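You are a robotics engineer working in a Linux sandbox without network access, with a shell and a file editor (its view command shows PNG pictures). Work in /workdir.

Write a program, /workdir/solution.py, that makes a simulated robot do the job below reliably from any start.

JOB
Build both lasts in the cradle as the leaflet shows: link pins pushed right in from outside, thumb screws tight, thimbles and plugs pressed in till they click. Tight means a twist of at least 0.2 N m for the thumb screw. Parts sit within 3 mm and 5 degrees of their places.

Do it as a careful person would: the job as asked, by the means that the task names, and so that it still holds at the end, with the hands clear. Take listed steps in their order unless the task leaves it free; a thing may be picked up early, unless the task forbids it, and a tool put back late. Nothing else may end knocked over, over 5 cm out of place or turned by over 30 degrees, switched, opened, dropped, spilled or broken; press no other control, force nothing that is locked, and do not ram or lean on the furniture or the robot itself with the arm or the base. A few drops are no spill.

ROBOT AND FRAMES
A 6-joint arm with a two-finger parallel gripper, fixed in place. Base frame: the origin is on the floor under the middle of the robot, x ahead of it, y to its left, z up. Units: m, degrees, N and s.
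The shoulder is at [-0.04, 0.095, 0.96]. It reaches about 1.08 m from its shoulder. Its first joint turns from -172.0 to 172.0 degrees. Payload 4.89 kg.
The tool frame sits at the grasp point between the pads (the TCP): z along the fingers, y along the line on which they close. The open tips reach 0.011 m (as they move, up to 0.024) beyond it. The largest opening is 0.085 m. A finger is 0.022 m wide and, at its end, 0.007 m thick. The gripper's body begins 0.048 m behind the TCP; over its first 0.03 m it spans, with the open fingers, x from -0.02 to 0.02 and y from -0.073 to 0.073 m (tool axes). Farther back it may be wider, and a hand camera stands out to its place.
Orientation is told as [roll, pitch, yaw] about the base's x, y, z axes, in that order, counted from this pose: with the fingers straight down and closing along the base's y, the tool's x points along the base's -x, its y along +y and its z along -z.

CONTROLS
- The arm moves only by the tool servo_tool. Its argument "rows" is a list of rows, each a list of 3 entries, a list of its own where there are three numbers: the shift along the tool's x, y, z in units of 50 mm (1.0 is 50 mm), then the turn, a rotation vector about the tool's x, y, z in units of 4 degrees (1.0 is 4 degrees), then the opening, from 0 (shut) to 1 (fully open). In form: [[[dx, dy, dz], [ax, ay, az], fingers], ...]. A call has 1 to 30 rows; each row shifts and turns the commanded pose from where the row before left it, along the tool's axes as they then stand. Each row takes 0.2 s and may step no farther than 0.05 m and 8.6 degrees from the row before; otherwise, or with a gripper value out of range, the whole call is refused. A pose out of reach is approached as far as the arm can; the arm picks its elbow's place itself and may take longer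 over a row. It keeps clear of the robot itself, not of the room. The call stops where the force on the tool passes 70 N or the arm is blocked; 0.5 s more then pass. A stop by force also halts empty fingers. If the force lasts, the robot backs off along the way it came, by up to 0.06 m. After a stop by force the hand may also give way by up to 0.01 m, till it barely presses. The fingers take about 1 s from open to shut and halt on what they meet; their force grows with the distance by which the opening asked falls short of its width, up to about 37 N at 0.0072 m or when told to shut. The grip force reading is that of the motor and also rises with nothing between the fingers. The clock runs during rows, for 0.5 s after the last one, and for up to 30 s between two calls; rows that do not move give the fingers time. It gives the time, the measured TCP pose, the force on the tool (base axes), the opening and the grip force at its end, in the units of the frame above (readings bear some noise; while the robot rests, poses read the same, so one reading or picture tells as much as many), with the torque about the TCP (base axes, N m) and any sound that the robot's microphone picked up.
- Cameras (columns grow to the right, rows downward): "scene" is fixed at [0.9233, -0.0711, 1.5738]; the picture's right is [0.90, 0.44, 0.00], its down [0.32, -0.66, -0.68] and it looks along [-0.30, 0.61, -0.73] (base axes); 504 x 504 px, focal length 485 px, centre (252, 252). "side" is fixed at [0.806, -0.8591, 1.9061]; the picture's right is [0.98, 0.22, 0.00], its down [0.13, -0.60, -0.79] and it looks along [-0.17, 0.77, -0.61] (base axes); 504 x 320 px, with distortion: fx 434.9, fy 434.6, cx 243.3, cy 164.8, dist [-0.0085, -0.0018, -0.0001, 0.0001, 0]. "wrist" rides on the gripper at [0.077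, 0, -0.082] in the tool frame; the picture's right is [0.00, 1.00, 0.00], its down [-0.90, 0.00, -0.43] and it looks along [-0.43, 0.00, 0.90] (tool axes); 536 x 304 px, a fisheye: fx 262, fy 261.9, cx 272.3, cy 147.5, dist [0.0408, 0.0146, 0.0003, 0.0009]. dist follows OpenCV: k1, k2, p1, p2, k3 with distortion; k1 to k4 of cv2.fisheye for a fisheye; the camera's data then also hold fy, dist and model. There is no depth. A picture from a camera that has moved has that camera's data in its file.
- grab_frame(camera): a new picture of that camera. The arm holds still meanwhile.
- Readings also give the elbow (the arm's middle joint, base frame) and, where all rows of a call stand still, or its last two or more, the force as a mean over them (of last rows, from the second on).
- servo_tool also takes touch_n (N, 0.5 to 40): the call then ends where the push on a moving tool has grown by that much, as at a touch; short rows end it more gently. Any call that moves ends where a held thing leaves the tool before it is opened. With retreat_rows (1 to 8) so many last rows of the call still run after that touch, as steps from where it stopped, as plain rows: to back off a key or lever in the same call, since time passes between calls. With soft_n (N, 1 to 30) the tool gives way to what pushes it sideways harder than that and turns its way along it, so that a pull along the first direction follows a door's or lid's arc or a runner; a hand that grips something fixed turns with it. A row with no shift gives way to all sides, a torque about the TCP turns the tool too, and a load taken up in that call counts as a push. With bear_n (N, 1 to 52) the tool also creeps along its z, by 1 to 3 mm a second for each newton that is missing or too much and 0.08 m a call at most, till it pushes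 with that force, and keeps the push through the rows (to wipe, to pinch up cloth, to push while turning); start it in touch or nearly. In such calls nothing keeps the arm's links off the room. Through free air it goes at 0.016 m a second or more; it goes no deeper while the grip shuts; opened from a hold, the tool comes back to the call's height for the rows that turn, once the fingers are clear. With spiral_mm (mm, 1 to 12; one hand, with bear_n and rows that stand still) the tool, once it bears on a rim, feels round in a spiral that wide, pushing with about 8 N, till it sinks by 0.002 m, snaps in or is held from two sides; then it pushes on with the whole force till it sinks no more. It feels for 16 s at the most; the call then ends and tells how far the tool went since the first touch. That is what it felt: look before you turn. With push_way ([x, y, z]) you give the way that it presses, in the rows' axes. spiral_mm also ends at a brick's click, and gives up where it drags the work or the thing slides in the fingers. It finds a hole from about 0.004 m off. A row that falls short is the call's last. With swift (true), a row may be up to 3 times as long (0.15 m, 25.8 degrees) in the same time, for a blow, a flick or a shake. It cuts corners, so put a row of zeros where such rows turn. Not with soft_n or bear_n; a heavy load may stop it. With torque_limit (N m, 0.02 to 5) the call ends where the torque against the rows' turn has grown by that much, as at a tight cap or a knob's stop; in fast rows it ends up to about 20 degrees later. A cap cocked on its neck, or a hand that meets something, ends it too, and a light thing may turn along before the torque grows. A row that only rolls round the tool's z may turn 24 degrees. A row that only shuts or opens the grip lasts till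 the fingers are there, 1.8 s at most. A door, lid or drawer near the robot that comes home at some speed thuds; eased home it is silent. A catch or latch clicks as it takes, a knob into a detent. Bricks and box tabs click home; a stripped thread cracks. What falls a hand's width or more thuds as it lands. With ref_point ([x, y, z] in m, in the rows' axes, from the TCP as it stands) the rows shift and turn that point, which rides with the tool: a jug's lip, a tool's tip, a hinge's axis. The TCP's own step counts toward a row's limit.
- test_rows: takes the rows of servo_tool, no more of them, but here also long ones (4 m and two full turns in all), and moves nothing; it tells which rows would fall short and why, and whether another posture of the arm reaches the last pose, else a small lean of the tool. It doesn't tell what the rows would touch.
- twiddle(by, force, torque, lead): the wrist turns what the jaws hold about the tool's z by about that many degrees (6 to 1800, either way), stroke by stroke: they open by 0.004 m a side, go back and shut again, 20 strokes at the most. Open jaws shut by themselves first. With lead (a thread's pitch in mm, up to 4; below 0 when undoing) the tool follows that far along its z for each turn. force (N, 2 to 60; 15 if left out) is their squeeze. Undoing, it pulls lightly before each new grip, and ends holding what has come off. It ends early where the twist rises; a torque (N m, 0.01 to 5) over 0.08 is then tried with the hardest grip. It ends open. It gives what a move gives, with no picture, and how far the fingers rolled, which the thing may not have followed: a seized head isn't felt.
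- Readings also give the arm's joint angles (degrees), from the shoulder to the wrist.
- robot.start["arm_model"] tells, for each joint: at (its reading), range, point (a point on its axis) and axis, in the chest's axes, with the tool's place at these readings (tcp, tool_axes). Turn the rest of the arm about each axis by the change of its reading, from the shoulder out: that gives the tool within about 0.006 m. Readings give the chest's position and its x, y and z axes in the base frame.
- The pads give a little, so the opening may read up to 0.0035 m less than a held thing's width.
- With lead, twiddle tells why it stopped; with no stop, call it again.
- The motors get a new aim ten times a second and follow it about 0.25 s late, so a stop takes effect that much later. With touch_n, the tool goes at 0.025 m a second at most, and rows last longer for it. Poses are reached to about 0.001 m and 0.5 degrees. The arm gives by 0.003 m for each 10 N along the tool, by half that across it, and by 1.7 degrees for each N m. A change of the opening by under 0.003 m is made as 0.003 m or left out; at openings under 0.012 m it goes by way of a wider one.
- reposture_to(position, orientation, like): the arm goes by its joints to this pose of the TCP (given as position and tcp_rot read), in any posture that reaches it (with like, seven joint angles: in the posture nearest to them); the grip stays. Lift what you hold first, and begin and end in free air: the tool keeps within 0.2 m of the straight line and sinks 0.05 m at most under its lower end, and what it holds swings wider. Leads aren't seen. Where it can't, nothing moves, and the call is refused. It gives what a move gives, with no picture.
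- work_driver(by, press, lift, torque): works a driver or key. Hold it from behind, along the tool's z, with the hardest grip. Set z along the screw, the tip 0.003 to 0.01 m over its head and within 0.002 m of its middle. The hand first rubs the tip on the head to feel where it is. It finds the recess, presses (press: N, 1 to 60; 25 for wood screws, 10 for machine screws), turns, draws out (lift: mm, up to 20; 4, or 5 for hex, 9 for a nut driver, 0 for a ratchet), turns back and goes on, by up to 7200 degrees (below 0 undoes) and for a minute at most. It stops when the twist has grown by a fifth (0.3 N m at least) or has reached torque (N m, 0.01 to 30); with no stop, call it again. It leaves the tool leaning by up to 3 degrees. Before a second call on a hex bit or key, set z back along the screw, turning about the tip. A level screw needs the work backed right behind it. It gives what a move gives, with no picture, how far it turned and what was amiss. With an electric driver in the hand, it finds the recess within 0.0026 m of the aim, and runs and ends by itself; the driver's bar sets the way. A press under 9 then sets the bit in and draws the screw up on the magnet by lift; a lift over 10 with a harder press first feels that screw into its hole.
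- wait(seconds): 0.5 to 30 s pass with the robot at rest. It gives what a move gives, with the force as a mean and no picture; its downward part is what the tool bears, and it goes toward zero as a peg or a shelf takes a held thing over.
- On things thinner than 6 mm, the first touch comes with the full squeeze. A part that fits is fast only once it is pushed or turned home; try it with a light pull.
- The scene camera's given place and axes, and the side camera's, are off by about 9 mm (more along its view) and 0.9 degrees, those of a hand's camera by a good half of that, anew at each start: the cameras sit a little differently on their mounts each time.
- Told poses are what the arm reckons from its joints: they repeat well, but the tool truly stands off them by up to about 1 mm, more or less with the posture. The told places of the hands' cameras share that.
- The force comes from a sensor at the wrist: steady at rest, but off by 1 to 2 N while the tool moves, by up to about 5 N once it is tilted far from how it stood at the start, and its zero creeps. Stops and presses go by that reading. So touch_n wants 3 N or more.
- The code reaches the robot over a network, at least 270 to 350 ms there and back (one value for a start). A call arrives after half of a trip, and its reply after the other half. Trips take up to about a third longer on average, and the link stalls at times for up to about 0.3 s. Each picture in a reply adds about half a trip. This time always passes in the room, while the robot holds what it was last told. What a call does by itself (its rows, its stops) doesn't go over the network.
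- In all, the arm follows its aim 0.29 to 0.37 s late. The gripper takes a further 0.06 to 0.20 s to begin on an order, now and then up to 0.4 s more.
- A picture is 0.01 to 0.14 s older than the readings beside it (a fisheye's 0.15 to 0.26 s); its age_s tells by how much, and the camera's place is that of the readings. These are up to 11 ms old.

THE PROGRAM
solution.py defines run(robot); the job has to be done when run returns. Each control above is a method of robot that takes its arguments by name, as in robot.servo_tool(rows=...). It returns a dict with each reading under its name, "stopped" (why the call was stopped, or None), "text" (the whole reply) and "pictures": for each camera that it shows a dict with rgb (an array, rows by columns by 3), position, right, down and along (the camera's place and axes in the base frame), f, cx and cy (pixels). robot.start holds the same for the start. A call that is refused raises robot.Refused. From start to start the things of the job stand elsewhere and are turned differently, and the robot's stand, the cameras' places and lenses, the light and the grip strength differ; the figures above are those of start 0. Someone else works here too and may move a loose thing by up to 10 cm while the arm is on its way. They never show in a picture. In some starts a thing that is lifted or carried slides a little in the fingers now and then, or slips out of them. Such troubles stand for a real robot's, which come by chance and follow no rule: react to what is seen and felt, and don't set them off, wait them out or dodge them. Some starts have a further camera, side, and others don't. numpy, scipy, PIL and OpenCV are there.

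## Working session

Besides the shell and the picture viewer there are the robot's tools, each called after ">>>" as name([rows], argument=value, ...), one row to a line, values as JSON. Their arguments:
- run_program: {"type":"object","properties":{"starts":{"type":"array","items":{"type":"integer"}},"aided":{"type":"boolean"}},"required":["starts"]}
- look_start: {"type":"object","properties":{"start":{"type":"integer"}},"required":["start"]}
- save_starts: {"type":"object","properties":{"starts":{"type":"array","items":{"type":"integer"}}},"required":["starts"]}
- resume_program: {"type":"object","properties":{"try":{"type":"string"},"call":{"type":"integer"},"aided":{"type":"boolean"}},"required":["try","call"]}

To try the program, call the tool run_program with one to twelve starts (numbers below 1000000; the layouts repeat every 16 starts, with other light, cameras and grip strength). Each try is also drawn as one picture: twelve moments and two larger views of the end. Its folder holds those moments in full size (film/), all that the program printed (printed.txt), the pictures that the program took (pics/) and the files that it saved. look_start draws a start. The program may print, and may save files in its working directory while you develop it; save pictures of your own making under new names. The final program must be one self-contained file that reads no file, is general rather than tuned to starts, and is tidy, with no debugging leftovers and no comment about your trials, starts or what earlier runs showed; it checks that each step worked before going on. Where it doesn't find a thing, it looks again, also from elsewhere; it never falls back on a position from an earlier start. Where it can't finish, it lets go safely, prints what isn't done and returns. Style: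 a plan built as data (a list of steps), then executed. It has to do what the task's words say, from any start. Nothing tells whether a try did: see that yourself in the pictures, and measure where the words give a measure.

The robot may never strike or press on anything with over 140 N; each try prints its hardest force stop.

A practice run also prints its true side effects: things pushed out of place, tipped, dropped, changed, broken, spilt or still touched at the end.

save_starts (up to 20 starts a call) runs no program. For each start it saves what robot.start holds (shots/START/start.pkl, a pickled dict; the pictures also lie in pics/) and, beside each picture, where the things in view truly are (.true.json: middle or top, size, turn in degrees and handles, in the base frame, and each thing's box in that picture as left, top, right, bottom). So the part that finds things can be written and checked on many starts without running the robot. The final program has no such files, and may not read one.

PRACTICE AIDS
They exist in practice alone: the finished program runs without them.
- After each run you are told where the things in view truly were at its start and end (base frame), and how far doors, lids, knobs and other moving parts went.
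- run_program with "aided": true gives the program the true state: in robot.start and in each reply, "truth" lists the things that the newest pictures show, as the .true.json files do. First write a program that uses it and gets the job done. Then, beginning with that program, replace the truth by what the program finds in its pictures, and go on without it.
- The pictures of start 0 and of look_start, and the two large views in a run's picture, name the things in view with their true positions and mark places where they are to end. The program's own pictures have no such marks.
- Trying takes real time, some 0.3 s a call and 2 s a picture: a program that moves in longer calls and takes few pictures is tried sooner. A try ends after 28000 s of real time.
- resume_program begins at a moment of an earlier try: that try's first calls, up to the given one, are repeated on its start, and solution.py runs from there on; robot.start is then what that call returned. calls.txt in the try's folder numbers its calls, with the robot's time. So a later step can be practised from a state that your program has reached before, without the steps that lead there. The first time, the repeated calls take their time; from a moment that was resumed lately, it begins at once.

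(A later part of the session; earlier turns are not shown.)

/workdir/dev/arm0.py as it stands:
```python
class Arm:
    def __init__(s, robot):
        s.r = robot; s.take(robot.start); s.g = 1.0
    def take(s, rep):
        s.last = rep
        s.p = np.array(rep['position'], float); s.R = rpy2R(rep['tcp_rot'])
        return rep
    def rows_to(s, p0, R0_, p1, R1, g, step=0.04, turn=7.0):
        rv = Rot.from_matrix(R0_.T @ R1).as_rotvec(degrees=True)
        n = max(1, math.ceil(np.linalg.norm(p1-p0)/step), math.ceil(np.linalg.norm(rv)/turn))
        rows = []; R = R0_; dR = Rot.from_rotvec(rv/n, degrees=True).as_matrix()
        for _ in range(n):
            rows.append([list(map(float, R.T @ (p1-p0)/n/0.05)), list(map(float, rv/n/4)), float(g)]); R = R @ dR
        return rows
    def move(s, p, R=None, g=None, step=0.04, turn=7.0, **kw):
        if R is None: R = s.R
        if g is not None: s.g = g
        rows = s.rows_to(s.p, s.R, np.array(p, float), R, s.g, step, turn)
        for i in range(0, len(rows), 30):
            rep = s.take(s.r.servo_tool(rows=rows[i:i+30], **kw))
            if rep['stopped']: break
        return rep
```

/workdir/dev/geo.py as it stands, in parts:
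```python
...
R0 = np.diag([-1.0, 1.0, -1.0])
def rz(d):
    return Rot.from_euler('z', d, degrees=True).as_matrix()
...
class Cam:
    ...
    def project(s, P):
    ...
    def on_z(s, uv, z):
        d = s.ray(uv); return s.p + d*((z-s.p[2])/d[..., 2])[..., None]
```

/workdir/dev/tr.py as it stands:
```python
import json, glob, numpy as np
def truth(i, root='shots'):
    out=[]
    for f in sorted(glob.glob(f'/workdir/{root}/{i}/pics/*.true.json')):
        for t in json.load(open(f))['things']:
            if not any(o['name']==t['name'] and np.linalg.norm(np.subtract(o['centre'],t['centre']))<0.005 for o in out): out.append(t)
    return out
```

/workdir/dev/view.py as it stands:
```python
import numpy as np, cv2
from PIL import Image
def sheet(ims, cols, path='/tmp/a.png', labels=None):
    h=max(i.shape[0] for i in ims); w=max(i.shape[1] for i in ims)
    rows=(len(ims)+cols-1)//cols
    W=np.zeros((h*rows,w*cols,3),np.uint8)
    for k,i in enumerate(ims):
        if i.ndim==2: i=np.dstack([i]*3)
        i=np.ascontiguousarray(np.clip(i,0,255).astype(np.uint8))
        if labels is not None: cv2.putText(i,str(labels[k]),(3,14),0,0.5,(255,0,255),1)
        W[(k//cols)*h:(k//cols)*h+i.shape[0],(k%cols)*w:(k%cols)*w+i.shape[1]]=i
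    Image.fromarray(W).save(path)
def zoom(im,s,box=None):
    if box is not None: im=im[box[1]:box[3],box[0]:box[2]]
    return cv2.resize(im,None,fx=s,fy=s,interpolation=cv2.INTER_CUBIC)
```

View /tmp/a.png

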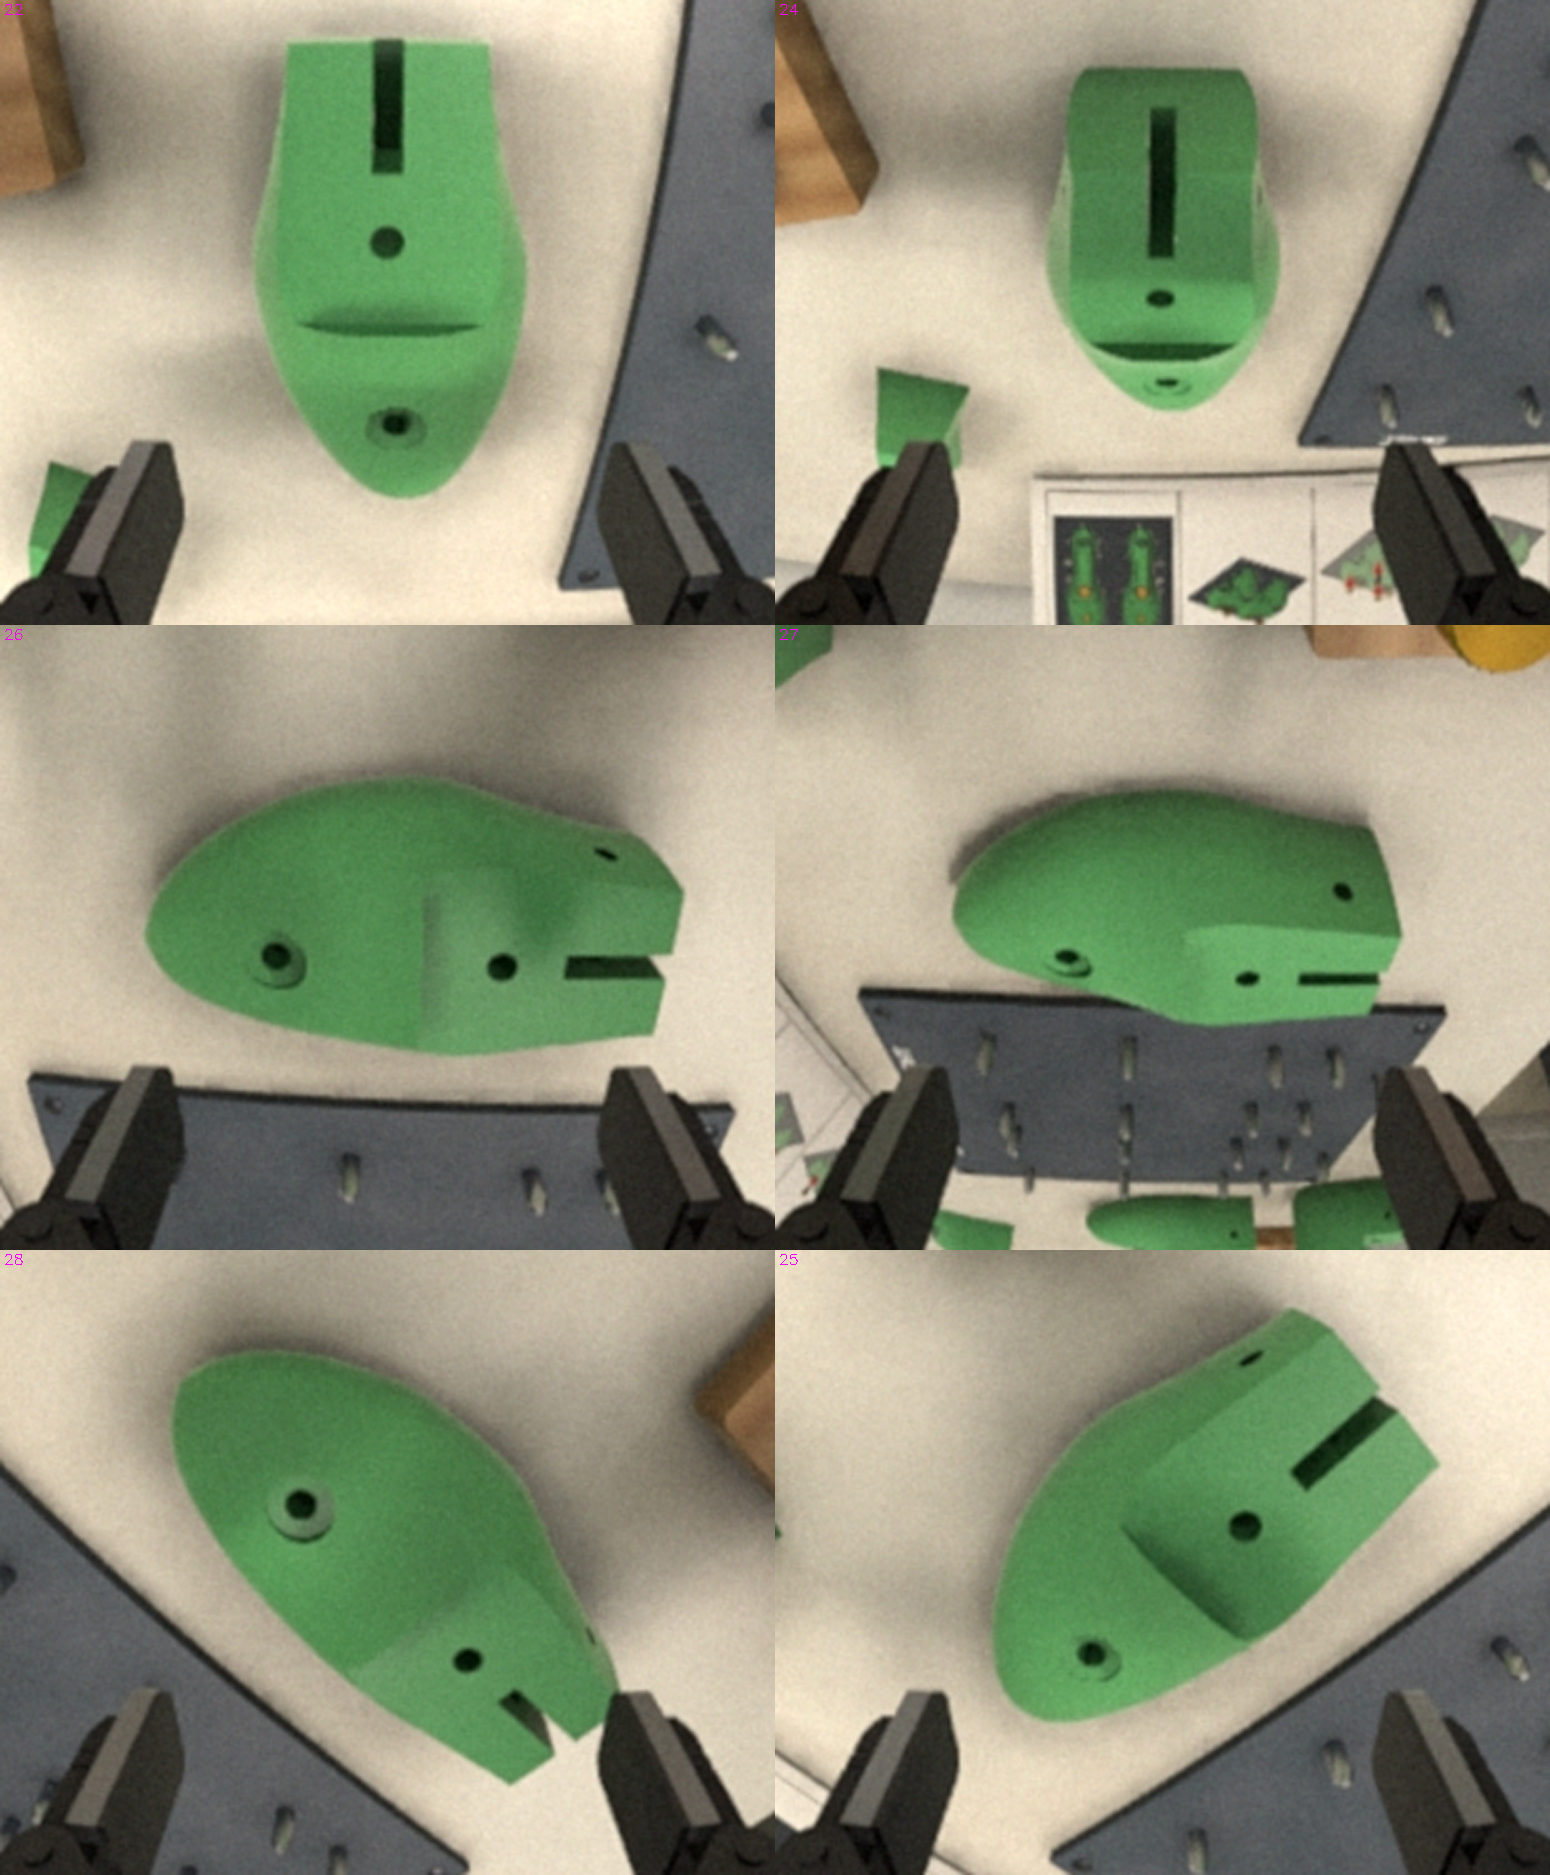

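View /tmp/b.png

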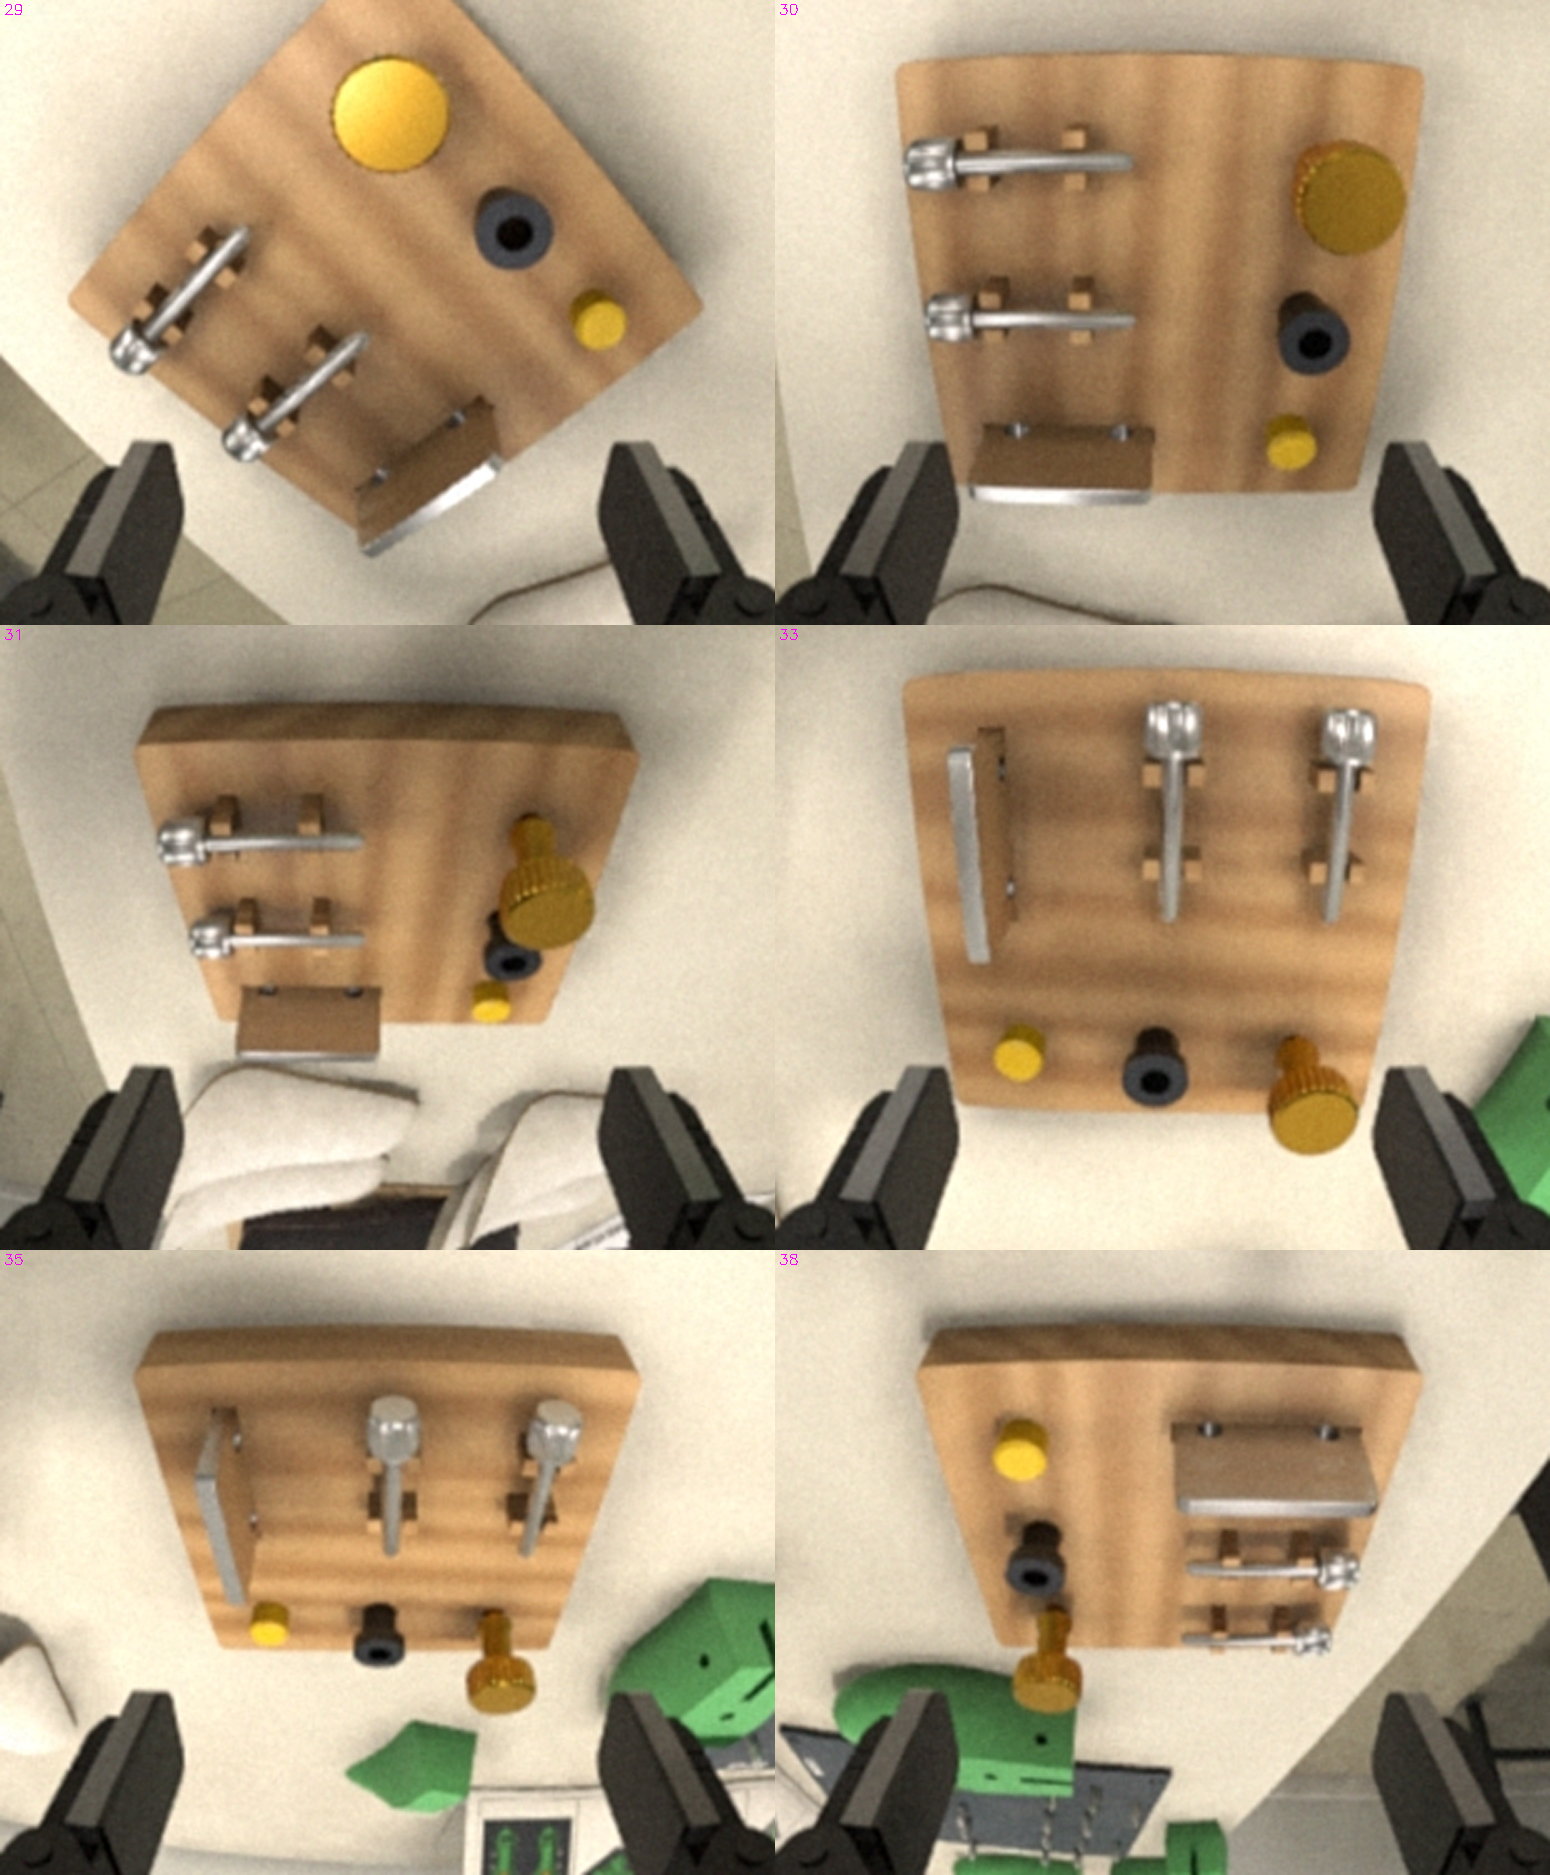

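```bash
cd /workdir/dev; python3 -c "
import pickle
from view import *
P=pickle.load(open('survey0.pkl','rb'))
ids=[40,41,42,44,46,49]
sheet([zoom(P[i]['rgb'],2,(120,20,430,270)) for i in ids],3,'/tmp/a.png',ids)
ids=[67,68,69]
sheet([zoom(P[i]['rgb'],2,(120,20,430,270)) for i in ids],3,'/tmp/b.png',ids)
"
```

```text
(no output)
```

View /tmp/a.png

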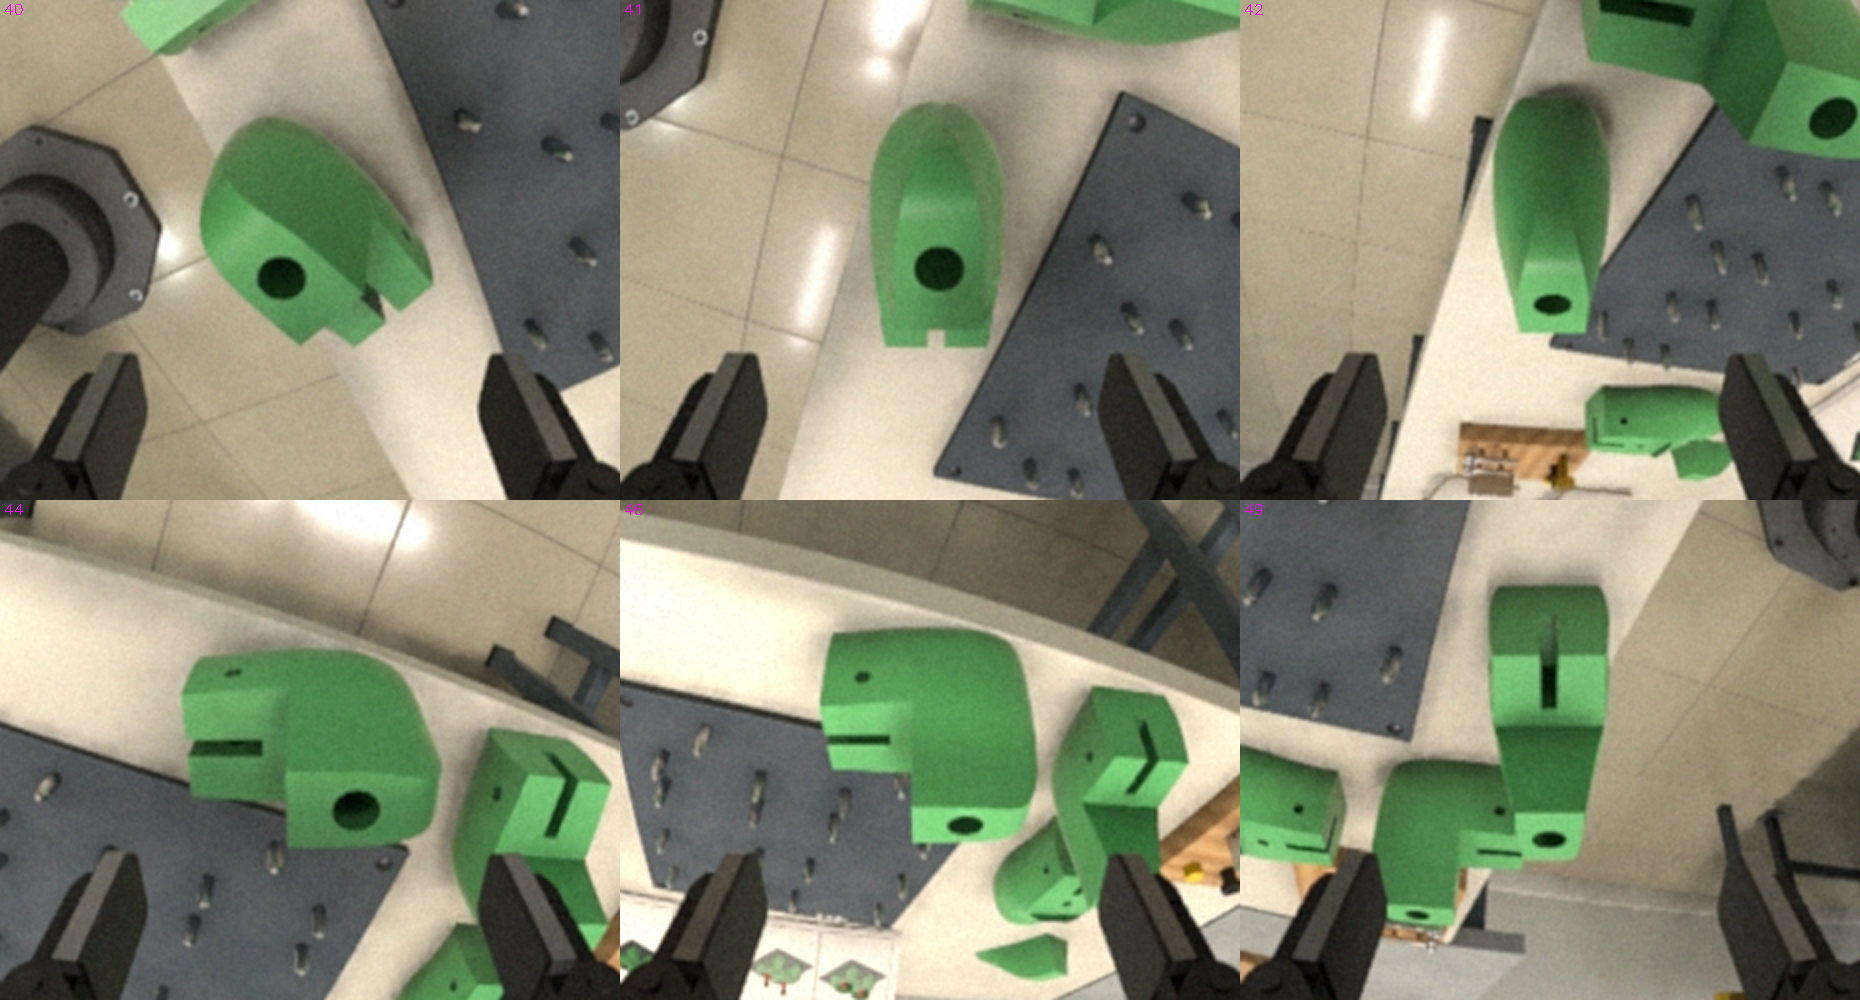

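View /tmp/b.png

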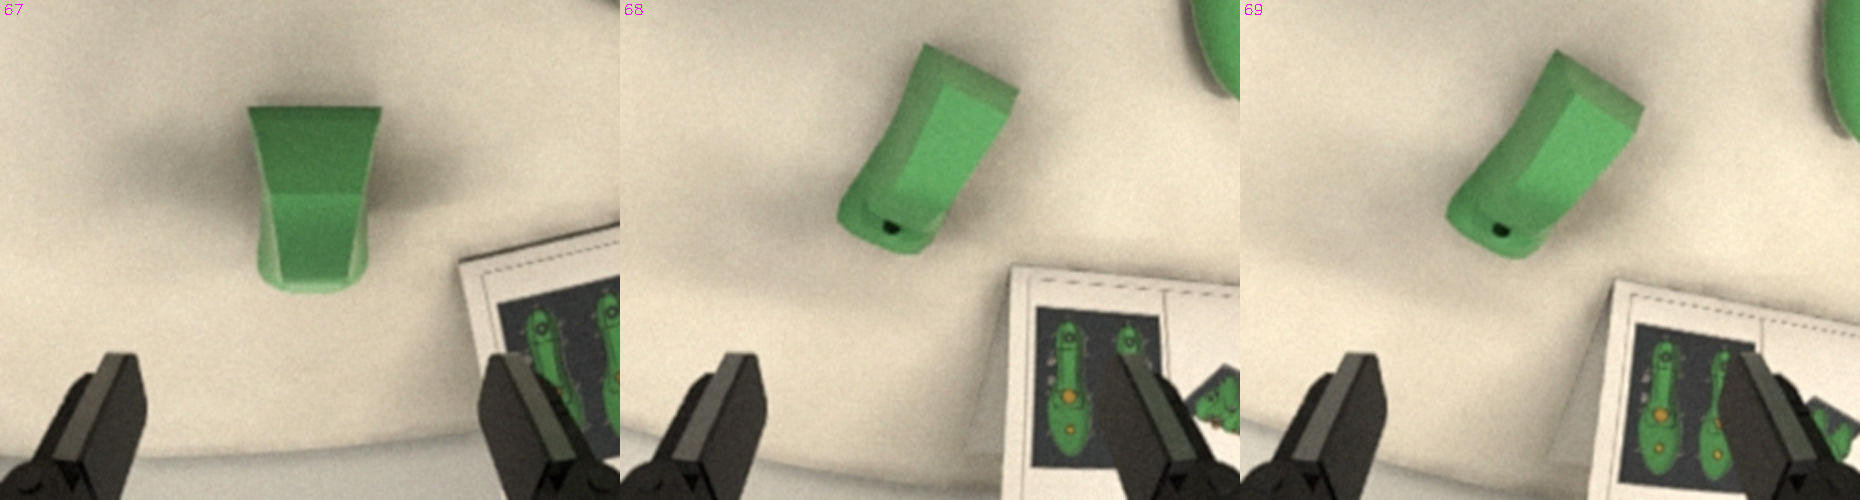

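```bash
cd /workdir/dev; cat > fit0.py <<'EOF'
from geo import *
from scipy.optimize import least_squares
def corrected(d, he):
    c = Cam(d); c.p = c.p + c.R @ he[:3]; c.R = c.R @ Rot.from_rotvec(he[3:6]).as_matrix(); return c
def sample(img, uv):
    return cv2.remap(img, uv[...,0].astype(np.float32), uv[...,1].astype(np.float32), cv2.INTER_CUBIC, borderMode=cv2.BORDER_REPLICATE)
def find_edges(img, uv, n, L):
    """rising edge along n; returns offset, strength, inside value, outside value"""
    s = np.arange(-L-3, L+3.01, 0.5); t = np.stack([-n[:,1], n[:,0]], 1)
    prof = sum(sample(img, uv[:,None]+s[None,:,None]*n[:,None]+k*t[:,None]) for k in (-1,0,1))/3
    g = cv2.filter2D(prof, -1, np.array([[-1,-2,-2,-1.5,0,1.5,2,2,1]],np.float32)/14.5*1.0)
    gg = g[:,6:-6]; i = gg.argmax(1)+6; r = np.arange(len(i))
    a,b,c = g[r,i-1],g[r,i],g[r,i+1]
    off = s[i]+0.5*np.clip(0.5*(a-c)/np.minimum(a-2*b+c,-1e-6),-1,1)
    return off, b, prof[r,i-6], prof[r,i+6]
def finger_mask(shape=(304,536)):
    m = np.zeros(shape,np.uint8)
    cv2.fillPoly(m,[np.array([[40,304],[70,250],[125,235],[155,200],[172,190],[196,192],[200,230],[180,285],[205,304]])],1)
    cv2.fillPoly(m,[np.array([[505,304],[480,250],[425,235],[400,200],[385,190],[358,192],[353,230],[372,285],[355,304]])],1)
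    return m
FM = finger_mask()
def inview(uv, m=5):
    ok = (uv[:,0]>m)&(uv[:,0]<536-m)&(uv[:,1]>m)&(uv[:,1]<304-m)
    i = np.clip(uv.round().astype(int),0,[535,303])
    return ok & (FM[i[:,1],i[:,0]]==0)
def place(P, pose):
    return np.asarray(P) @ rz(pose[3]).T + pose[:3]
EOF
cat > cal0.py <<'EOF'
from fit0 import *
from view import *
import pickle
P=pickle.load(open('survey0.pkl','rb'))
ids=[i for i in range(18)]+[22,25,26,27,41,42,43,44]
x=np.array([0,0,0,0,0,0, 0.56,0.607,0.746,45, 0.29,0.25,0.0, 0.74])
def pts(x, cam):
    L,W=x[10]/2,x[11]/2; out=[];tan=[];nrm=[]
    u=np.linspace(-0.95,0.95,40)
    for nx,ny in ((1,0),(-1,0),(0,1),(0,-1)):
        p=np.stack([nx*L+abs(ny)*u*L, ny*W+abs(nx)*u*W, 0*u],1)
        out.append(p); nrm.append(np.tile([nx,ny,0],(40,1)))
    return np.vstack(out), np.vstack(nrm).astype(float)
def world(x,cam):
    p,n=pts(x,cam); Pw=place(p,x[6:10]); nw=n@rz(x[9]).T
    low=((cam.p-Pw)*nw).sum(1)>0
    Pw[low,2]=x[13]
    return Pw,nw,low
for it,L in enumerate((14,8,4,3,2)):
    obs=[]
    for i in ids:
        cam=corrected(P[i],x); Pw,nw,low=world(x,cam)
        uv=cam.project(Pw); t=cam.project(Pw+np.cross([0,0,1],nw)*1e-3)-uv; t/=np.linalg.norm(t,axis=1,keepdims=True)
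        n=np.stack([t[:,1],-t[:,0]],1); sg=np.sign(((cam.project(Pw+nw*1e-3)-uv)*n).sum(1)); n*=sg[:,None]
        img=P[i]['rgb'][...,0].astype(np.float32)
        off,st,vi,vo=find_edges(img,uv,n,L)
        ok=inview(uv,6)&(st>10)&(vo>130)&(vi<110)
        obs.append((i,ok,(uv+off[:,None]*n)[ok],n[ok],low[ok]))
    def res(x,split=False):
        r=[]
        for i,ok,q,n,_ in obs:
            cam=corrected(P[i],x); Pw,_,_=world(x,cam)
            r.append(((cam.project(Pw[ok])-q)*n).sum(1)+x[12])
        return r if split else np.concatenate(r)
    s=least_squares(res,x,loss='soft_l1',f_scale=0.3,x_scale=[1e-3]*3+[1e-2]*3+[1e-3]*3+[1,1e-3,1e-3,1,1e-3]); x=s.x
    print(np.round(x[:3]*1e3,2),np.degrees(x[3:6]).round(2),np.round(x[6:],4),np.median(abs(s.fun)),len(s.fun))
for o,r in zip(obs,res(x,True)): print(o[0],len(r),np.round([np.median(abs(r)),r[o[4]].mean() if o[4].any() else 0,r[~o[4]].mean()],2),end=' | ')
np.save('he0.npy',x)
EOF
python3 cal0.py
```

```text
[-1.4  -3.46 -7.79] [-0.74 -0.18 -0.22] [ 0.5693  0.6064  0.7461 44.9703  0.2899  0.2499 -0.2015  0.7399] 0.16429542222357527 2106
[-1.51 -3.53 -7.62] [-0.73 -0.16 -0.21] [ 0.5693  0.6064  0.7456 44.9678  0.29    0.25   -0.1436  0.7397] 0.1489824011594681 2234
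[-1.52 -3.5  -7.61] [-0.72 -0.16 -0.21] [ 0.5693  0.6064  0.7456 44.9699  0.29    0.2499 -0.1304  0.7397] 0.1460113352975884 2223
[-1.48 -3.5  -7.63] [-0.72 -0.16 -0.22] [ 0.5693  0.6065  0.7456 44.9746  0.29    0.2499 -0.1027  0.7397] 0.14614417497928553 2212
[-1.47 -3.51 -7.63] [-0.72 -0.16 -0.22] [ 0.5693  0.6065  0.7456 44.9735  0.29    0.2499 -0.0983  0.7397] 0.14419067187246912 2208
0 114 [0.16 0.   0.18] | 1 97 [0.07 0.   0.03] | 2 95 [ 0.08  0.   -0.01] | 3 120 [ 0.19  0.   -0.09] | 4 116 [ 0.22  0.   -0.19] | 5 96 [ 0.11  0.   -0.06] | 6 108 [0.13 0.   0.08] | 7 121 [ 0.09 -0.06  0.03] | 8 95 [0.09 0.   0.08] | 9 81 [ 0.11  0.   -0.04] | 10 82 [ 0.18  0.   -0.14] | 11 86 [ 0.41  0.   -0.12] | 12 53 [0.07 0.   0.04] | 13 78 [0.18 0.   0.2 ] | 14 55 [ 0.1   0.   -0.06] | 15 89 [0.2  0.   0.21] | 16 87 [ 0.28  0.   -0.31] | 17 70 [0.17 0.   0.12] | 22 51 [ 0.14 -0.09 -0.58] | 25 93 [ 0.1  -0.09 -0.15] | 26 29 [ 0.11 -0.03 -0.2 ] | 27 77 [ 0.47  0.27 -0.4 ] | 41 104 [ 0.15 -0.14  0.14] | 42 94 [ 0.25 -0.06  0.43] | 43 43 [0.12 0.17 0.14] | 44 74 [0.17 0.36 0.09] | 
```

```bash
cd /workdir/dev; cat > rect.py <<'EOF'
from fit0 import *
from view import *
import pickle
def rectify(pics, he, pose, o, ex, ey, xr, yr, res=0.00025, agg='median', facing=True, mincos=0.3):
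    xs=np.arange(xr[0],xr[1],res); ys=np.arange(yr[0],yr[1],res)
    X,Y=np.meshgrid(xs,ys[::-1])
    Pw=place(np.array(o)+X[...,None]*np.array(ex)+Y[...,None]*np.array(ey),np.array(pose))
    nw=rz(pose[3])@np.cross(ex,ey)
    st=[]
    for d in pics:
        cam=corrected(d,he); uv=cam.project(Pw)
        v=cam.p-Pw.reshape(-1,3).mean(0); 
        if facing and v@nw/np.linalg.norm(v)<mincos: continue
        im=sample(d['rgb'].astype(np.float32),uv); ok=inview(uv.reshape(-1,2),1).reshape(X.shape)
        im[~ok]=np.nan; st.append(im)
    if agg is None: return st
    import warnings; warnings.simplefilter('ignore')
    return np.nan_to_num(np.nanmedian(st,0) if agg=='median' else np.nanmean(st,0))
def grid(im,xr,yr,res=0.00025,step=0.01):
    im=np.ascontiguousarray(np.clip(im,0,255).astype(np.uint8)); h=im.shape[0]
    for x in np.arange(np.ceil(xr[0]/step)*step,xr[1],step):
        u=int(round((x-xr[0])/res)); im[::4,min(u,im.shape[1]-1)]=(255,0,255); cv2.putText(im,f'{x*1e3:.0f}',(u+1,h-3),0,0.35,(255,255,0),1)
    for y in np.arange(np.ceil(yr[0]/step)*step,yr[1],step):
        v=h-1-int(round((y-yr[0])/res)); im[v,::4]=(255,0,255); cv2.putText(im,f'{y*1e3:.0f}',(1,v-2),0,0.35,(255,255,0),1)
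    return im
EOF
python3 -c "
from rect import *
P=pickle.load(open('survey0.pkl','rb')); x=np.load('he0.npy')
pics=P[:18]+P[40:51]
xr=(-0.15,0.15); yr=(0,0.13)
ims=[grid(rectify(pics,x,x[6:10],[0,0,z],[1,0,0],[0,1,0],xr,yr,0.0002,agg='mean')*2,xr,yr,0.0002) for z in (0.002,0.02)]
sheet(ims,1)
"
```

```text
(no output)
```

View /tmp/a.png

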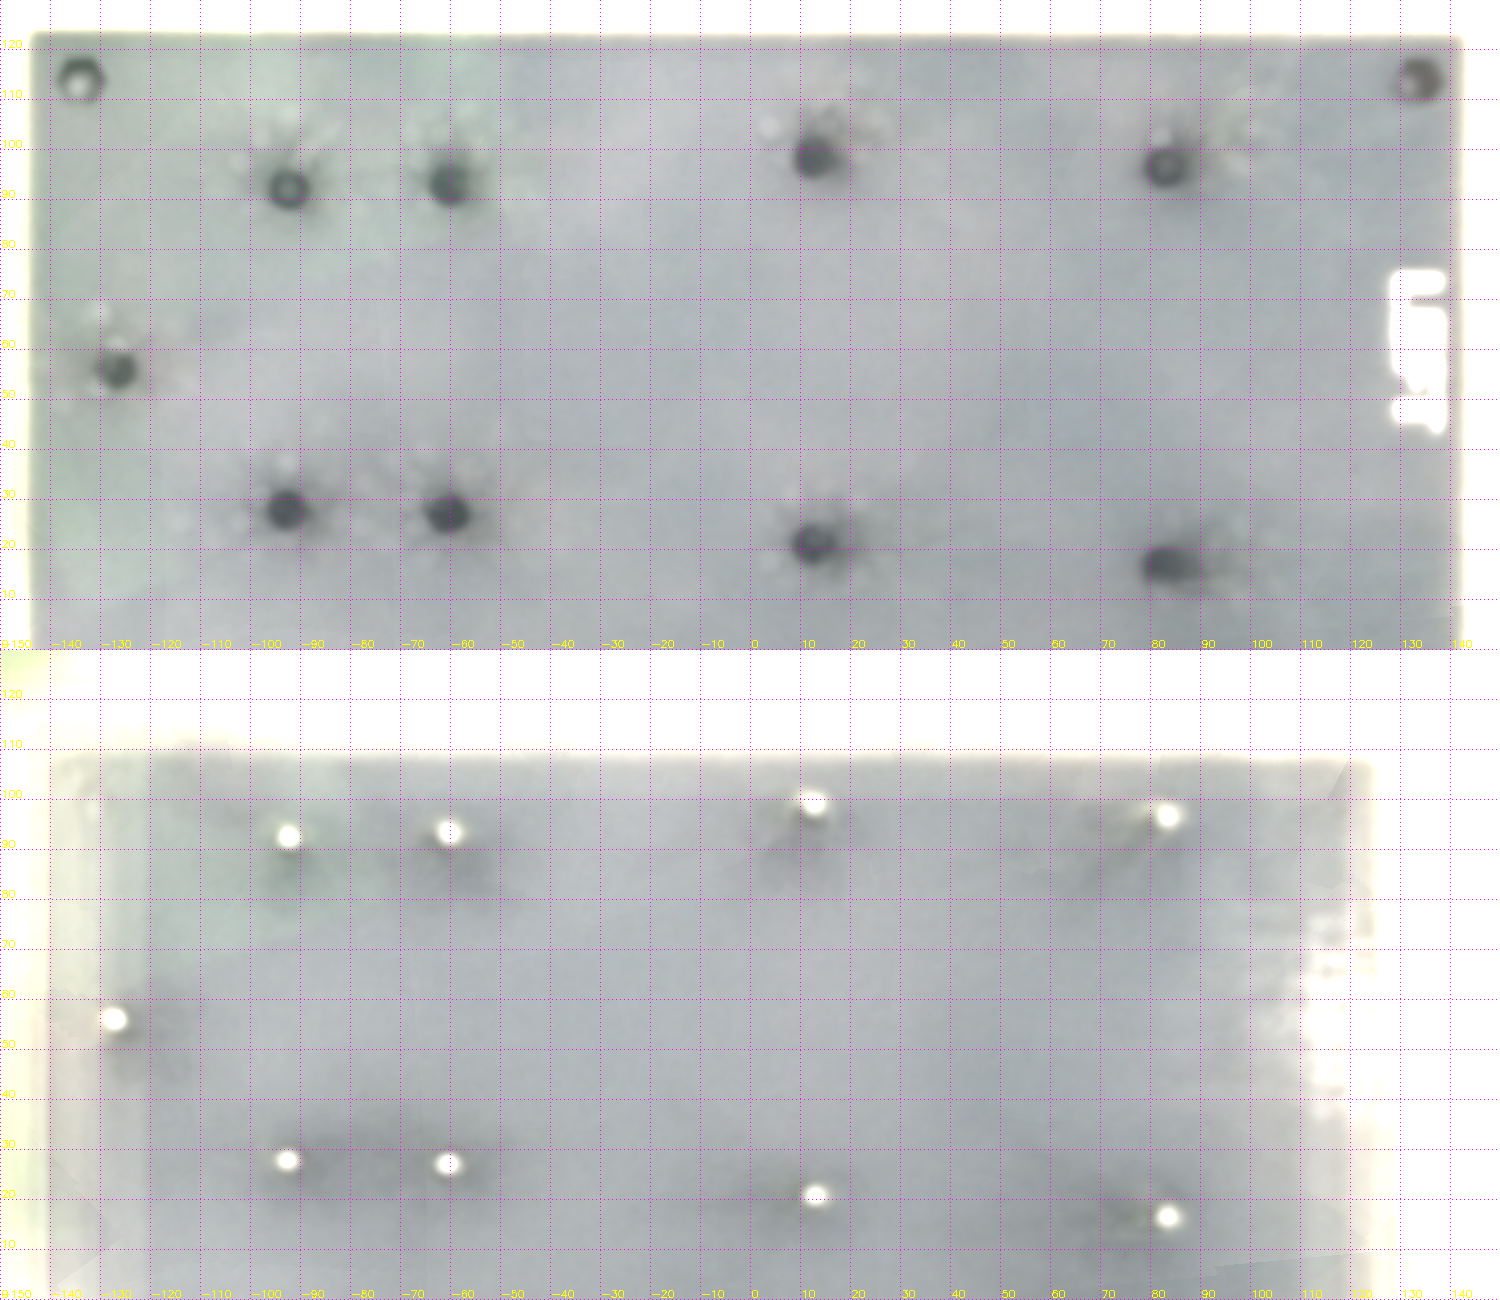

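```bash
cd /workdir/dev; python3 -c "
from tr import *
from geo import *
import pickle
for t in truth(6): print(t['name'],t['centre'],t['yaw'])
s=pickle.load(open('../shots/6/start.pkl','rb')); c=Cam(s['pictures']['scene'])
print(c.on_z(np.array([[222,370],[314,282],[470,341],[401,447]])*504/700,0.746).mean(0))
"
cat > ex3.py <<'EOF'
def run(robot):
    a = Arm(robot)
    def pr(tag, rep): print(tag, rep['position'], rep['tcp_rot'], rep['force'], rep['opening'], rep['grip_force'], rep['time_s'], rep['stopped'])
    R = rz(45)@R0
    pr('go', a.move([0.45,0.6,0.9], R))
    pr('wait', a.take(robot.wait(seconds=0.5)))
    pr('wait', a.take(robot.wait(seconds=2)))
    Z = [[0,0,0],[0,0,0],1]
    for k in range(3): pr('zero', a.take(robot.servo_tool(rows=[Z])))
    for k in range(4): pr('x0.2', a.take(robot.servo_tool(rows=[[[0.004,0,0],[0,0,0],1]])))
    for k in range(4): pr('x-0.2', a.take(robot.servo_tool(rows=[[[-0.004,0,0],[0,0,0],1]])))
    for k in range(3): pr('y1', a.take(robot.servo_tool(rows=[[[0,0.02,0],[0,0,0],1]])))
    for k in range(3): pr('z1', a.take(robot.servo_tool(rows=[[[0,0,0.02],[0,0,0],1]])))
    for k in range(3): pr('rot.2', a.take(robot.servo_tool(rows=[[[0,0,0],[0,0,0.05],1]])))
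    for tgt in ([0.45,0.6,0.85],[0.5,0.55,0.88],[0.3,0.6,0.9]):
        for k in range(4): pr(f'to{tgt}', a.move(tgt, R))
    for tgt in ([0.45,0.6,0.85],[0.5,0.55,0.88],[0.3,0.6,0.9]):
        rows = a.rows_to(a.p,a.R,np.array(tgt),R,1)+[Z]*3
        pr(f'to+z{tgt}', a.take(robot.servo_tool(rows=rows)))
        pr('wait', a.take(robot.wait(seconds=0.5)))
    for g in (0.8,0.6,0.4,0.2,0.1,0.05,0,0.1,0.2,0.5,1):
        pr(f'g{g}', a.take(robot.servo_tool(rows=[[[0,0,0],[0,0,0],g]])))
    print(robot.test_rows(rows=[[[-10,0,0],[0,0,0],1]]))
    print(robot.test_rows(rows=[[[-1,0,0],[0,0,0],1]]))
    print(robot.wait(seconds=0.5)['text'])
    print([k for k in dir(robot) if not k.startswith('_')])
EOF
cat geo.py arm0.py ex3.py > ../solution.py
```

```text
left forepart [0.219, 0.702, 0.768] 36.0
heel part [0.139, 0.576, 0.787] 135.0
cone block [0.374, 0.846, 0.763] 52.0
link plate [0.088, 0.714, 0.772] 49.0
link pin [0.01, 0.771, 0.774] -41.0
link pin [0.045, 0.741, 0.774] -41.0
right forepart [0.601, 0.484, 0.768] 45.0
heel part [0.474, 0.325, 0.787] 42.0
cone block [0.668, 0.391, 0.763] 37.0
link plate [0.579, 0.182, 0.772] 37.0
link pin [0.515, 0.255, 0.774] -53.0
link pin [0.543, 0.218, 0.774] -53.0
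thumb screw [0.065, 0.832, 0.774] -41.0
steel thimble [0.101, 0.801, 0.764] -41.0
size plug [0.135, 0.772, 0.763] -41.0
thumb screw [0.582, 0.302, 0.774] -53.0
[0.40244313 0.52277507 0.746     ]
```

>>> run_program(starts=[6])

```text
start 6: the program ran to its end; ended at 79 s after 55 calls; force stops 0; side effects: none; picture: runs/005_start6/film.png
truly, at the start (base frame, m): left forepart middle [0.219, 0.702, 0.768], turned 36.0 degrees; heel part middle [0.139, 0.576, 0.787], turned 135.0 degrees; cone block middle [0.374, 0.846, 0.763], turned 52.0 degrees; link plate middle [0.088, 0.714, 0.772], turned 49.0 degrees; link pin middle [0.01, 0.771, 0.774], turned -41.0 degrees; link pin middle [0.045, 0.741, 0.774], turned -41.0 degrees; right forepart middle [0.601, 0.484, 0.768], turned 45.0 degrees; heel part middle [0.474, 0.325, 0.787], turned 42.0 degrees; cone block middle [0.668, 0.391, 0.763], turned 37.0 degrees; link plate middle [0.579, 0.182, 0.772], turned 37.0 degrees; link pin middle [0.515, 0.255, 0.774], turned -53.0 degrees; link pin middle [0.543, 0.218, 0.774], turned -53.0 degrees; thumb screw middle [0.065, 0.832, 0.774], turned -41.0 degrees; steel thimble middle [0.101, 0.801, 0.764], turned -41.0 degrees; size plug middle [0.135, 0.772, 0.763], turned -41.0 degrees; thumb screw middle [0.582, 0.302, 0.774], turned -53.0 degrees
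truly, at the end (base frame, m): left forepart middle [0.219, 0.702, 0.768], turned 36.0 degrees; heel part middle [0.139, 0.576, 0.787], turned 135.0 degrees; cone block middle [0.374, 0.846, 0.763], turned 52.0 degrees; link plate middle [0.088, 0.714, 0.772], turned 49.0 degrees; link pin middle [0.01, 0.771, 0.774], turned -41.0 degrees; link pin middle [0.045, 0.741, 0.774], turned -41.0 degrees; right forepart middle [0.601, 0.484, 0.768], turned 45.0 degrees; heel part middle [0.474, 0.325, 0.787], turned 42.0 degrees; cone block middle [0.668, 0.391, 0.763], turned 37.0 degrees; link plate middle [0.579, 0.182, 0.772], turned 37.0 degrees; link pin middle [0.515, 0.255, 0.774], turned -53.0 degrees; link pin middle [0.543, 0.218, 0.774], turned -53.0 degrees; thumb screw middle [0.065, 0.832, 0.774], turned -41.0 degrees; steel thimble middle [0.101, 0.801, 0.764], turned -41.0 degrees; size plug middle [0.135, 0.772, 0.763], turned -41.0 degrees; thumb screw middle [0.582, 0.302, 0.774], turned -53.0 degrees
9] [0.2998, 0.5996, 0.8993] [0.0, 0.0, 45.0] [0.0, 0.0, 0.0] 0.0853 0.0 46.3 None
to[0.3, 0.6, 0.9] [0.2996, 0.5996, 0.9004] [0.0, 0.0, 45.0] [-0.3, 0.0, 0.1] 0.0853 0.1 47.5 None
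to+z[0.45, 0.6, 0.85] [0.4503, 0.5998, 0.8495] [0.0, 0.2, 45.1] [0.0, 0.3, 0.2] 0.0853 0.1 49.9 None
wait [0.4503, 0.5998, 0.8495] [0.0, 0.2, 45.1] [-0.1, 0.2, 0.1] 0.0853 0.2 51.3 None
to+z[0.5, 0.55, 0.88] [0.5001, 0.5502, 0.8797] [0.0, 0.2, 45.0] [0.0, 0.5, 0.4] 0.0853 0.2 53.3 None
wait [0.5, 0.5503, 0.8796] [0.0, 0.2, 45.1] [-0.1, 0.5, 0.4] 0.0853 0.0 54.6 None
to+z[0.3, 0.6, 0.9] [0.3, 0.6006, 0.8997] [-0.1, 0.1, 44.5] [0.5, -0.1, -0.2] 0.0853 0.1 57.5 None
wait [0.3, 0.6006, 0.8996] [-0.1, 0.1, 44.5] [0.5, 0.1, -0.1] 0.0853 0.1 58.8 None
g0.8 [0.3, 0.6006, 0.8996] [-0.1, 0.1, 44.5] [0.4, 0.0, -0.1] 0.0685 0.1 60.4 None
g0.6 [0.3, 0.6006, 0.8996] [-0.1, 0.1, 44.5] [0.4, 0.0, -0.1] 0.0512 0.3 62.0 None
g0.4 [0.3, 0.6006, 0.8996] [-0.1, 0.1, 44.5] [0.2, -0.1, -0.2] 0.0344 0.1 63.6 None
g0.2 [0.3, 0.6006, 0.8996] [-0.1, 0.1, 44.5] [0.4, 0.1, -0.2] 0.0172 0.0 65.2 None
g0.1 [0.3, 0.6006, 0.8996] [-0.1, 0.1, 44.5] [0.4, 0.1, 0.0] 0.0084 0.1 66.8 None
g0.05 [0.3, 0.6006, 0.8996] [-0.1, 0.1, 44.5] [0.3, -0.1, -0.1] 0.0053 0.0 68.7 None
g0 [0.3, 0.6006, 0.8996] [-0.1, 0.1, 44.5] [0.6, -0.2, -0.1] 0.0 20.7 70.0 None
g0.1 [0.3, 0.6006, 0.8996] [-0.1, 0.1, 44.5] [0.3, -0.1, -0.2] 0.008 0.1 71.4 None
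g0.2 [0.3, 0.6006, 0.8996] [-0.1, 0.1, 44.5] [0.3, 0.0, -0.1] 0.0168 0.1 73.0 None
g0.5 [0.3, 0.6006, 0.8996] [-0.1, 0.1, 44.5] [0.4, 0.0, 0.0] 0.0428 0.1 74.7 None
g1 [0.3, 0.6006, 0.8996] [-0.1, 0.1, 44.5] [0.3, 0.1, -0.3] 0.0853 0.0 76.5 None
{'stopped': None, 'text': 'would fall short: row 1 (row 1: joint 3 at its end (1 is at the shoulder); short by 0.222 m and 0.0 degrees; no clear posture reaches the last pose from here)', 'would fall short': 'row 1 (row 1: joint 3 at its end (1 is at the shoulder); short by 0.222 m and 0.0 degrees; no clear posture reaches the last pose from here)', 'pictures': {}}
{'stopped': None, 'text': 'every row is in reach', 'every row is in reach': '', 'pictures': {}}
time_s: 78.4
position: [0.3, 0.6006, 0.8996]
tcp_rot: [-0.1, 0.1, 44.5]
force: [0.5, 0.0, -0.2]
mean force: [0.47, -0.05, -0.11]
moment: [0.01, 0.06, 0.02]
opening: 0.0853
grip_force: 0.0
joint angles: [56.3, 27.1, 0.0, 92.9, 120.0, 90.1, 11.8]
elbow: [0.162, 0.1651, 1.3379]
chest position: [0.0, 0.0, 0.9601]
chest axes: [[1.0, 0.0, 0.0], [0.0, 1.0, 0.0], [0.0, 0.0, 1.0]]
['Refused', 'start']
```

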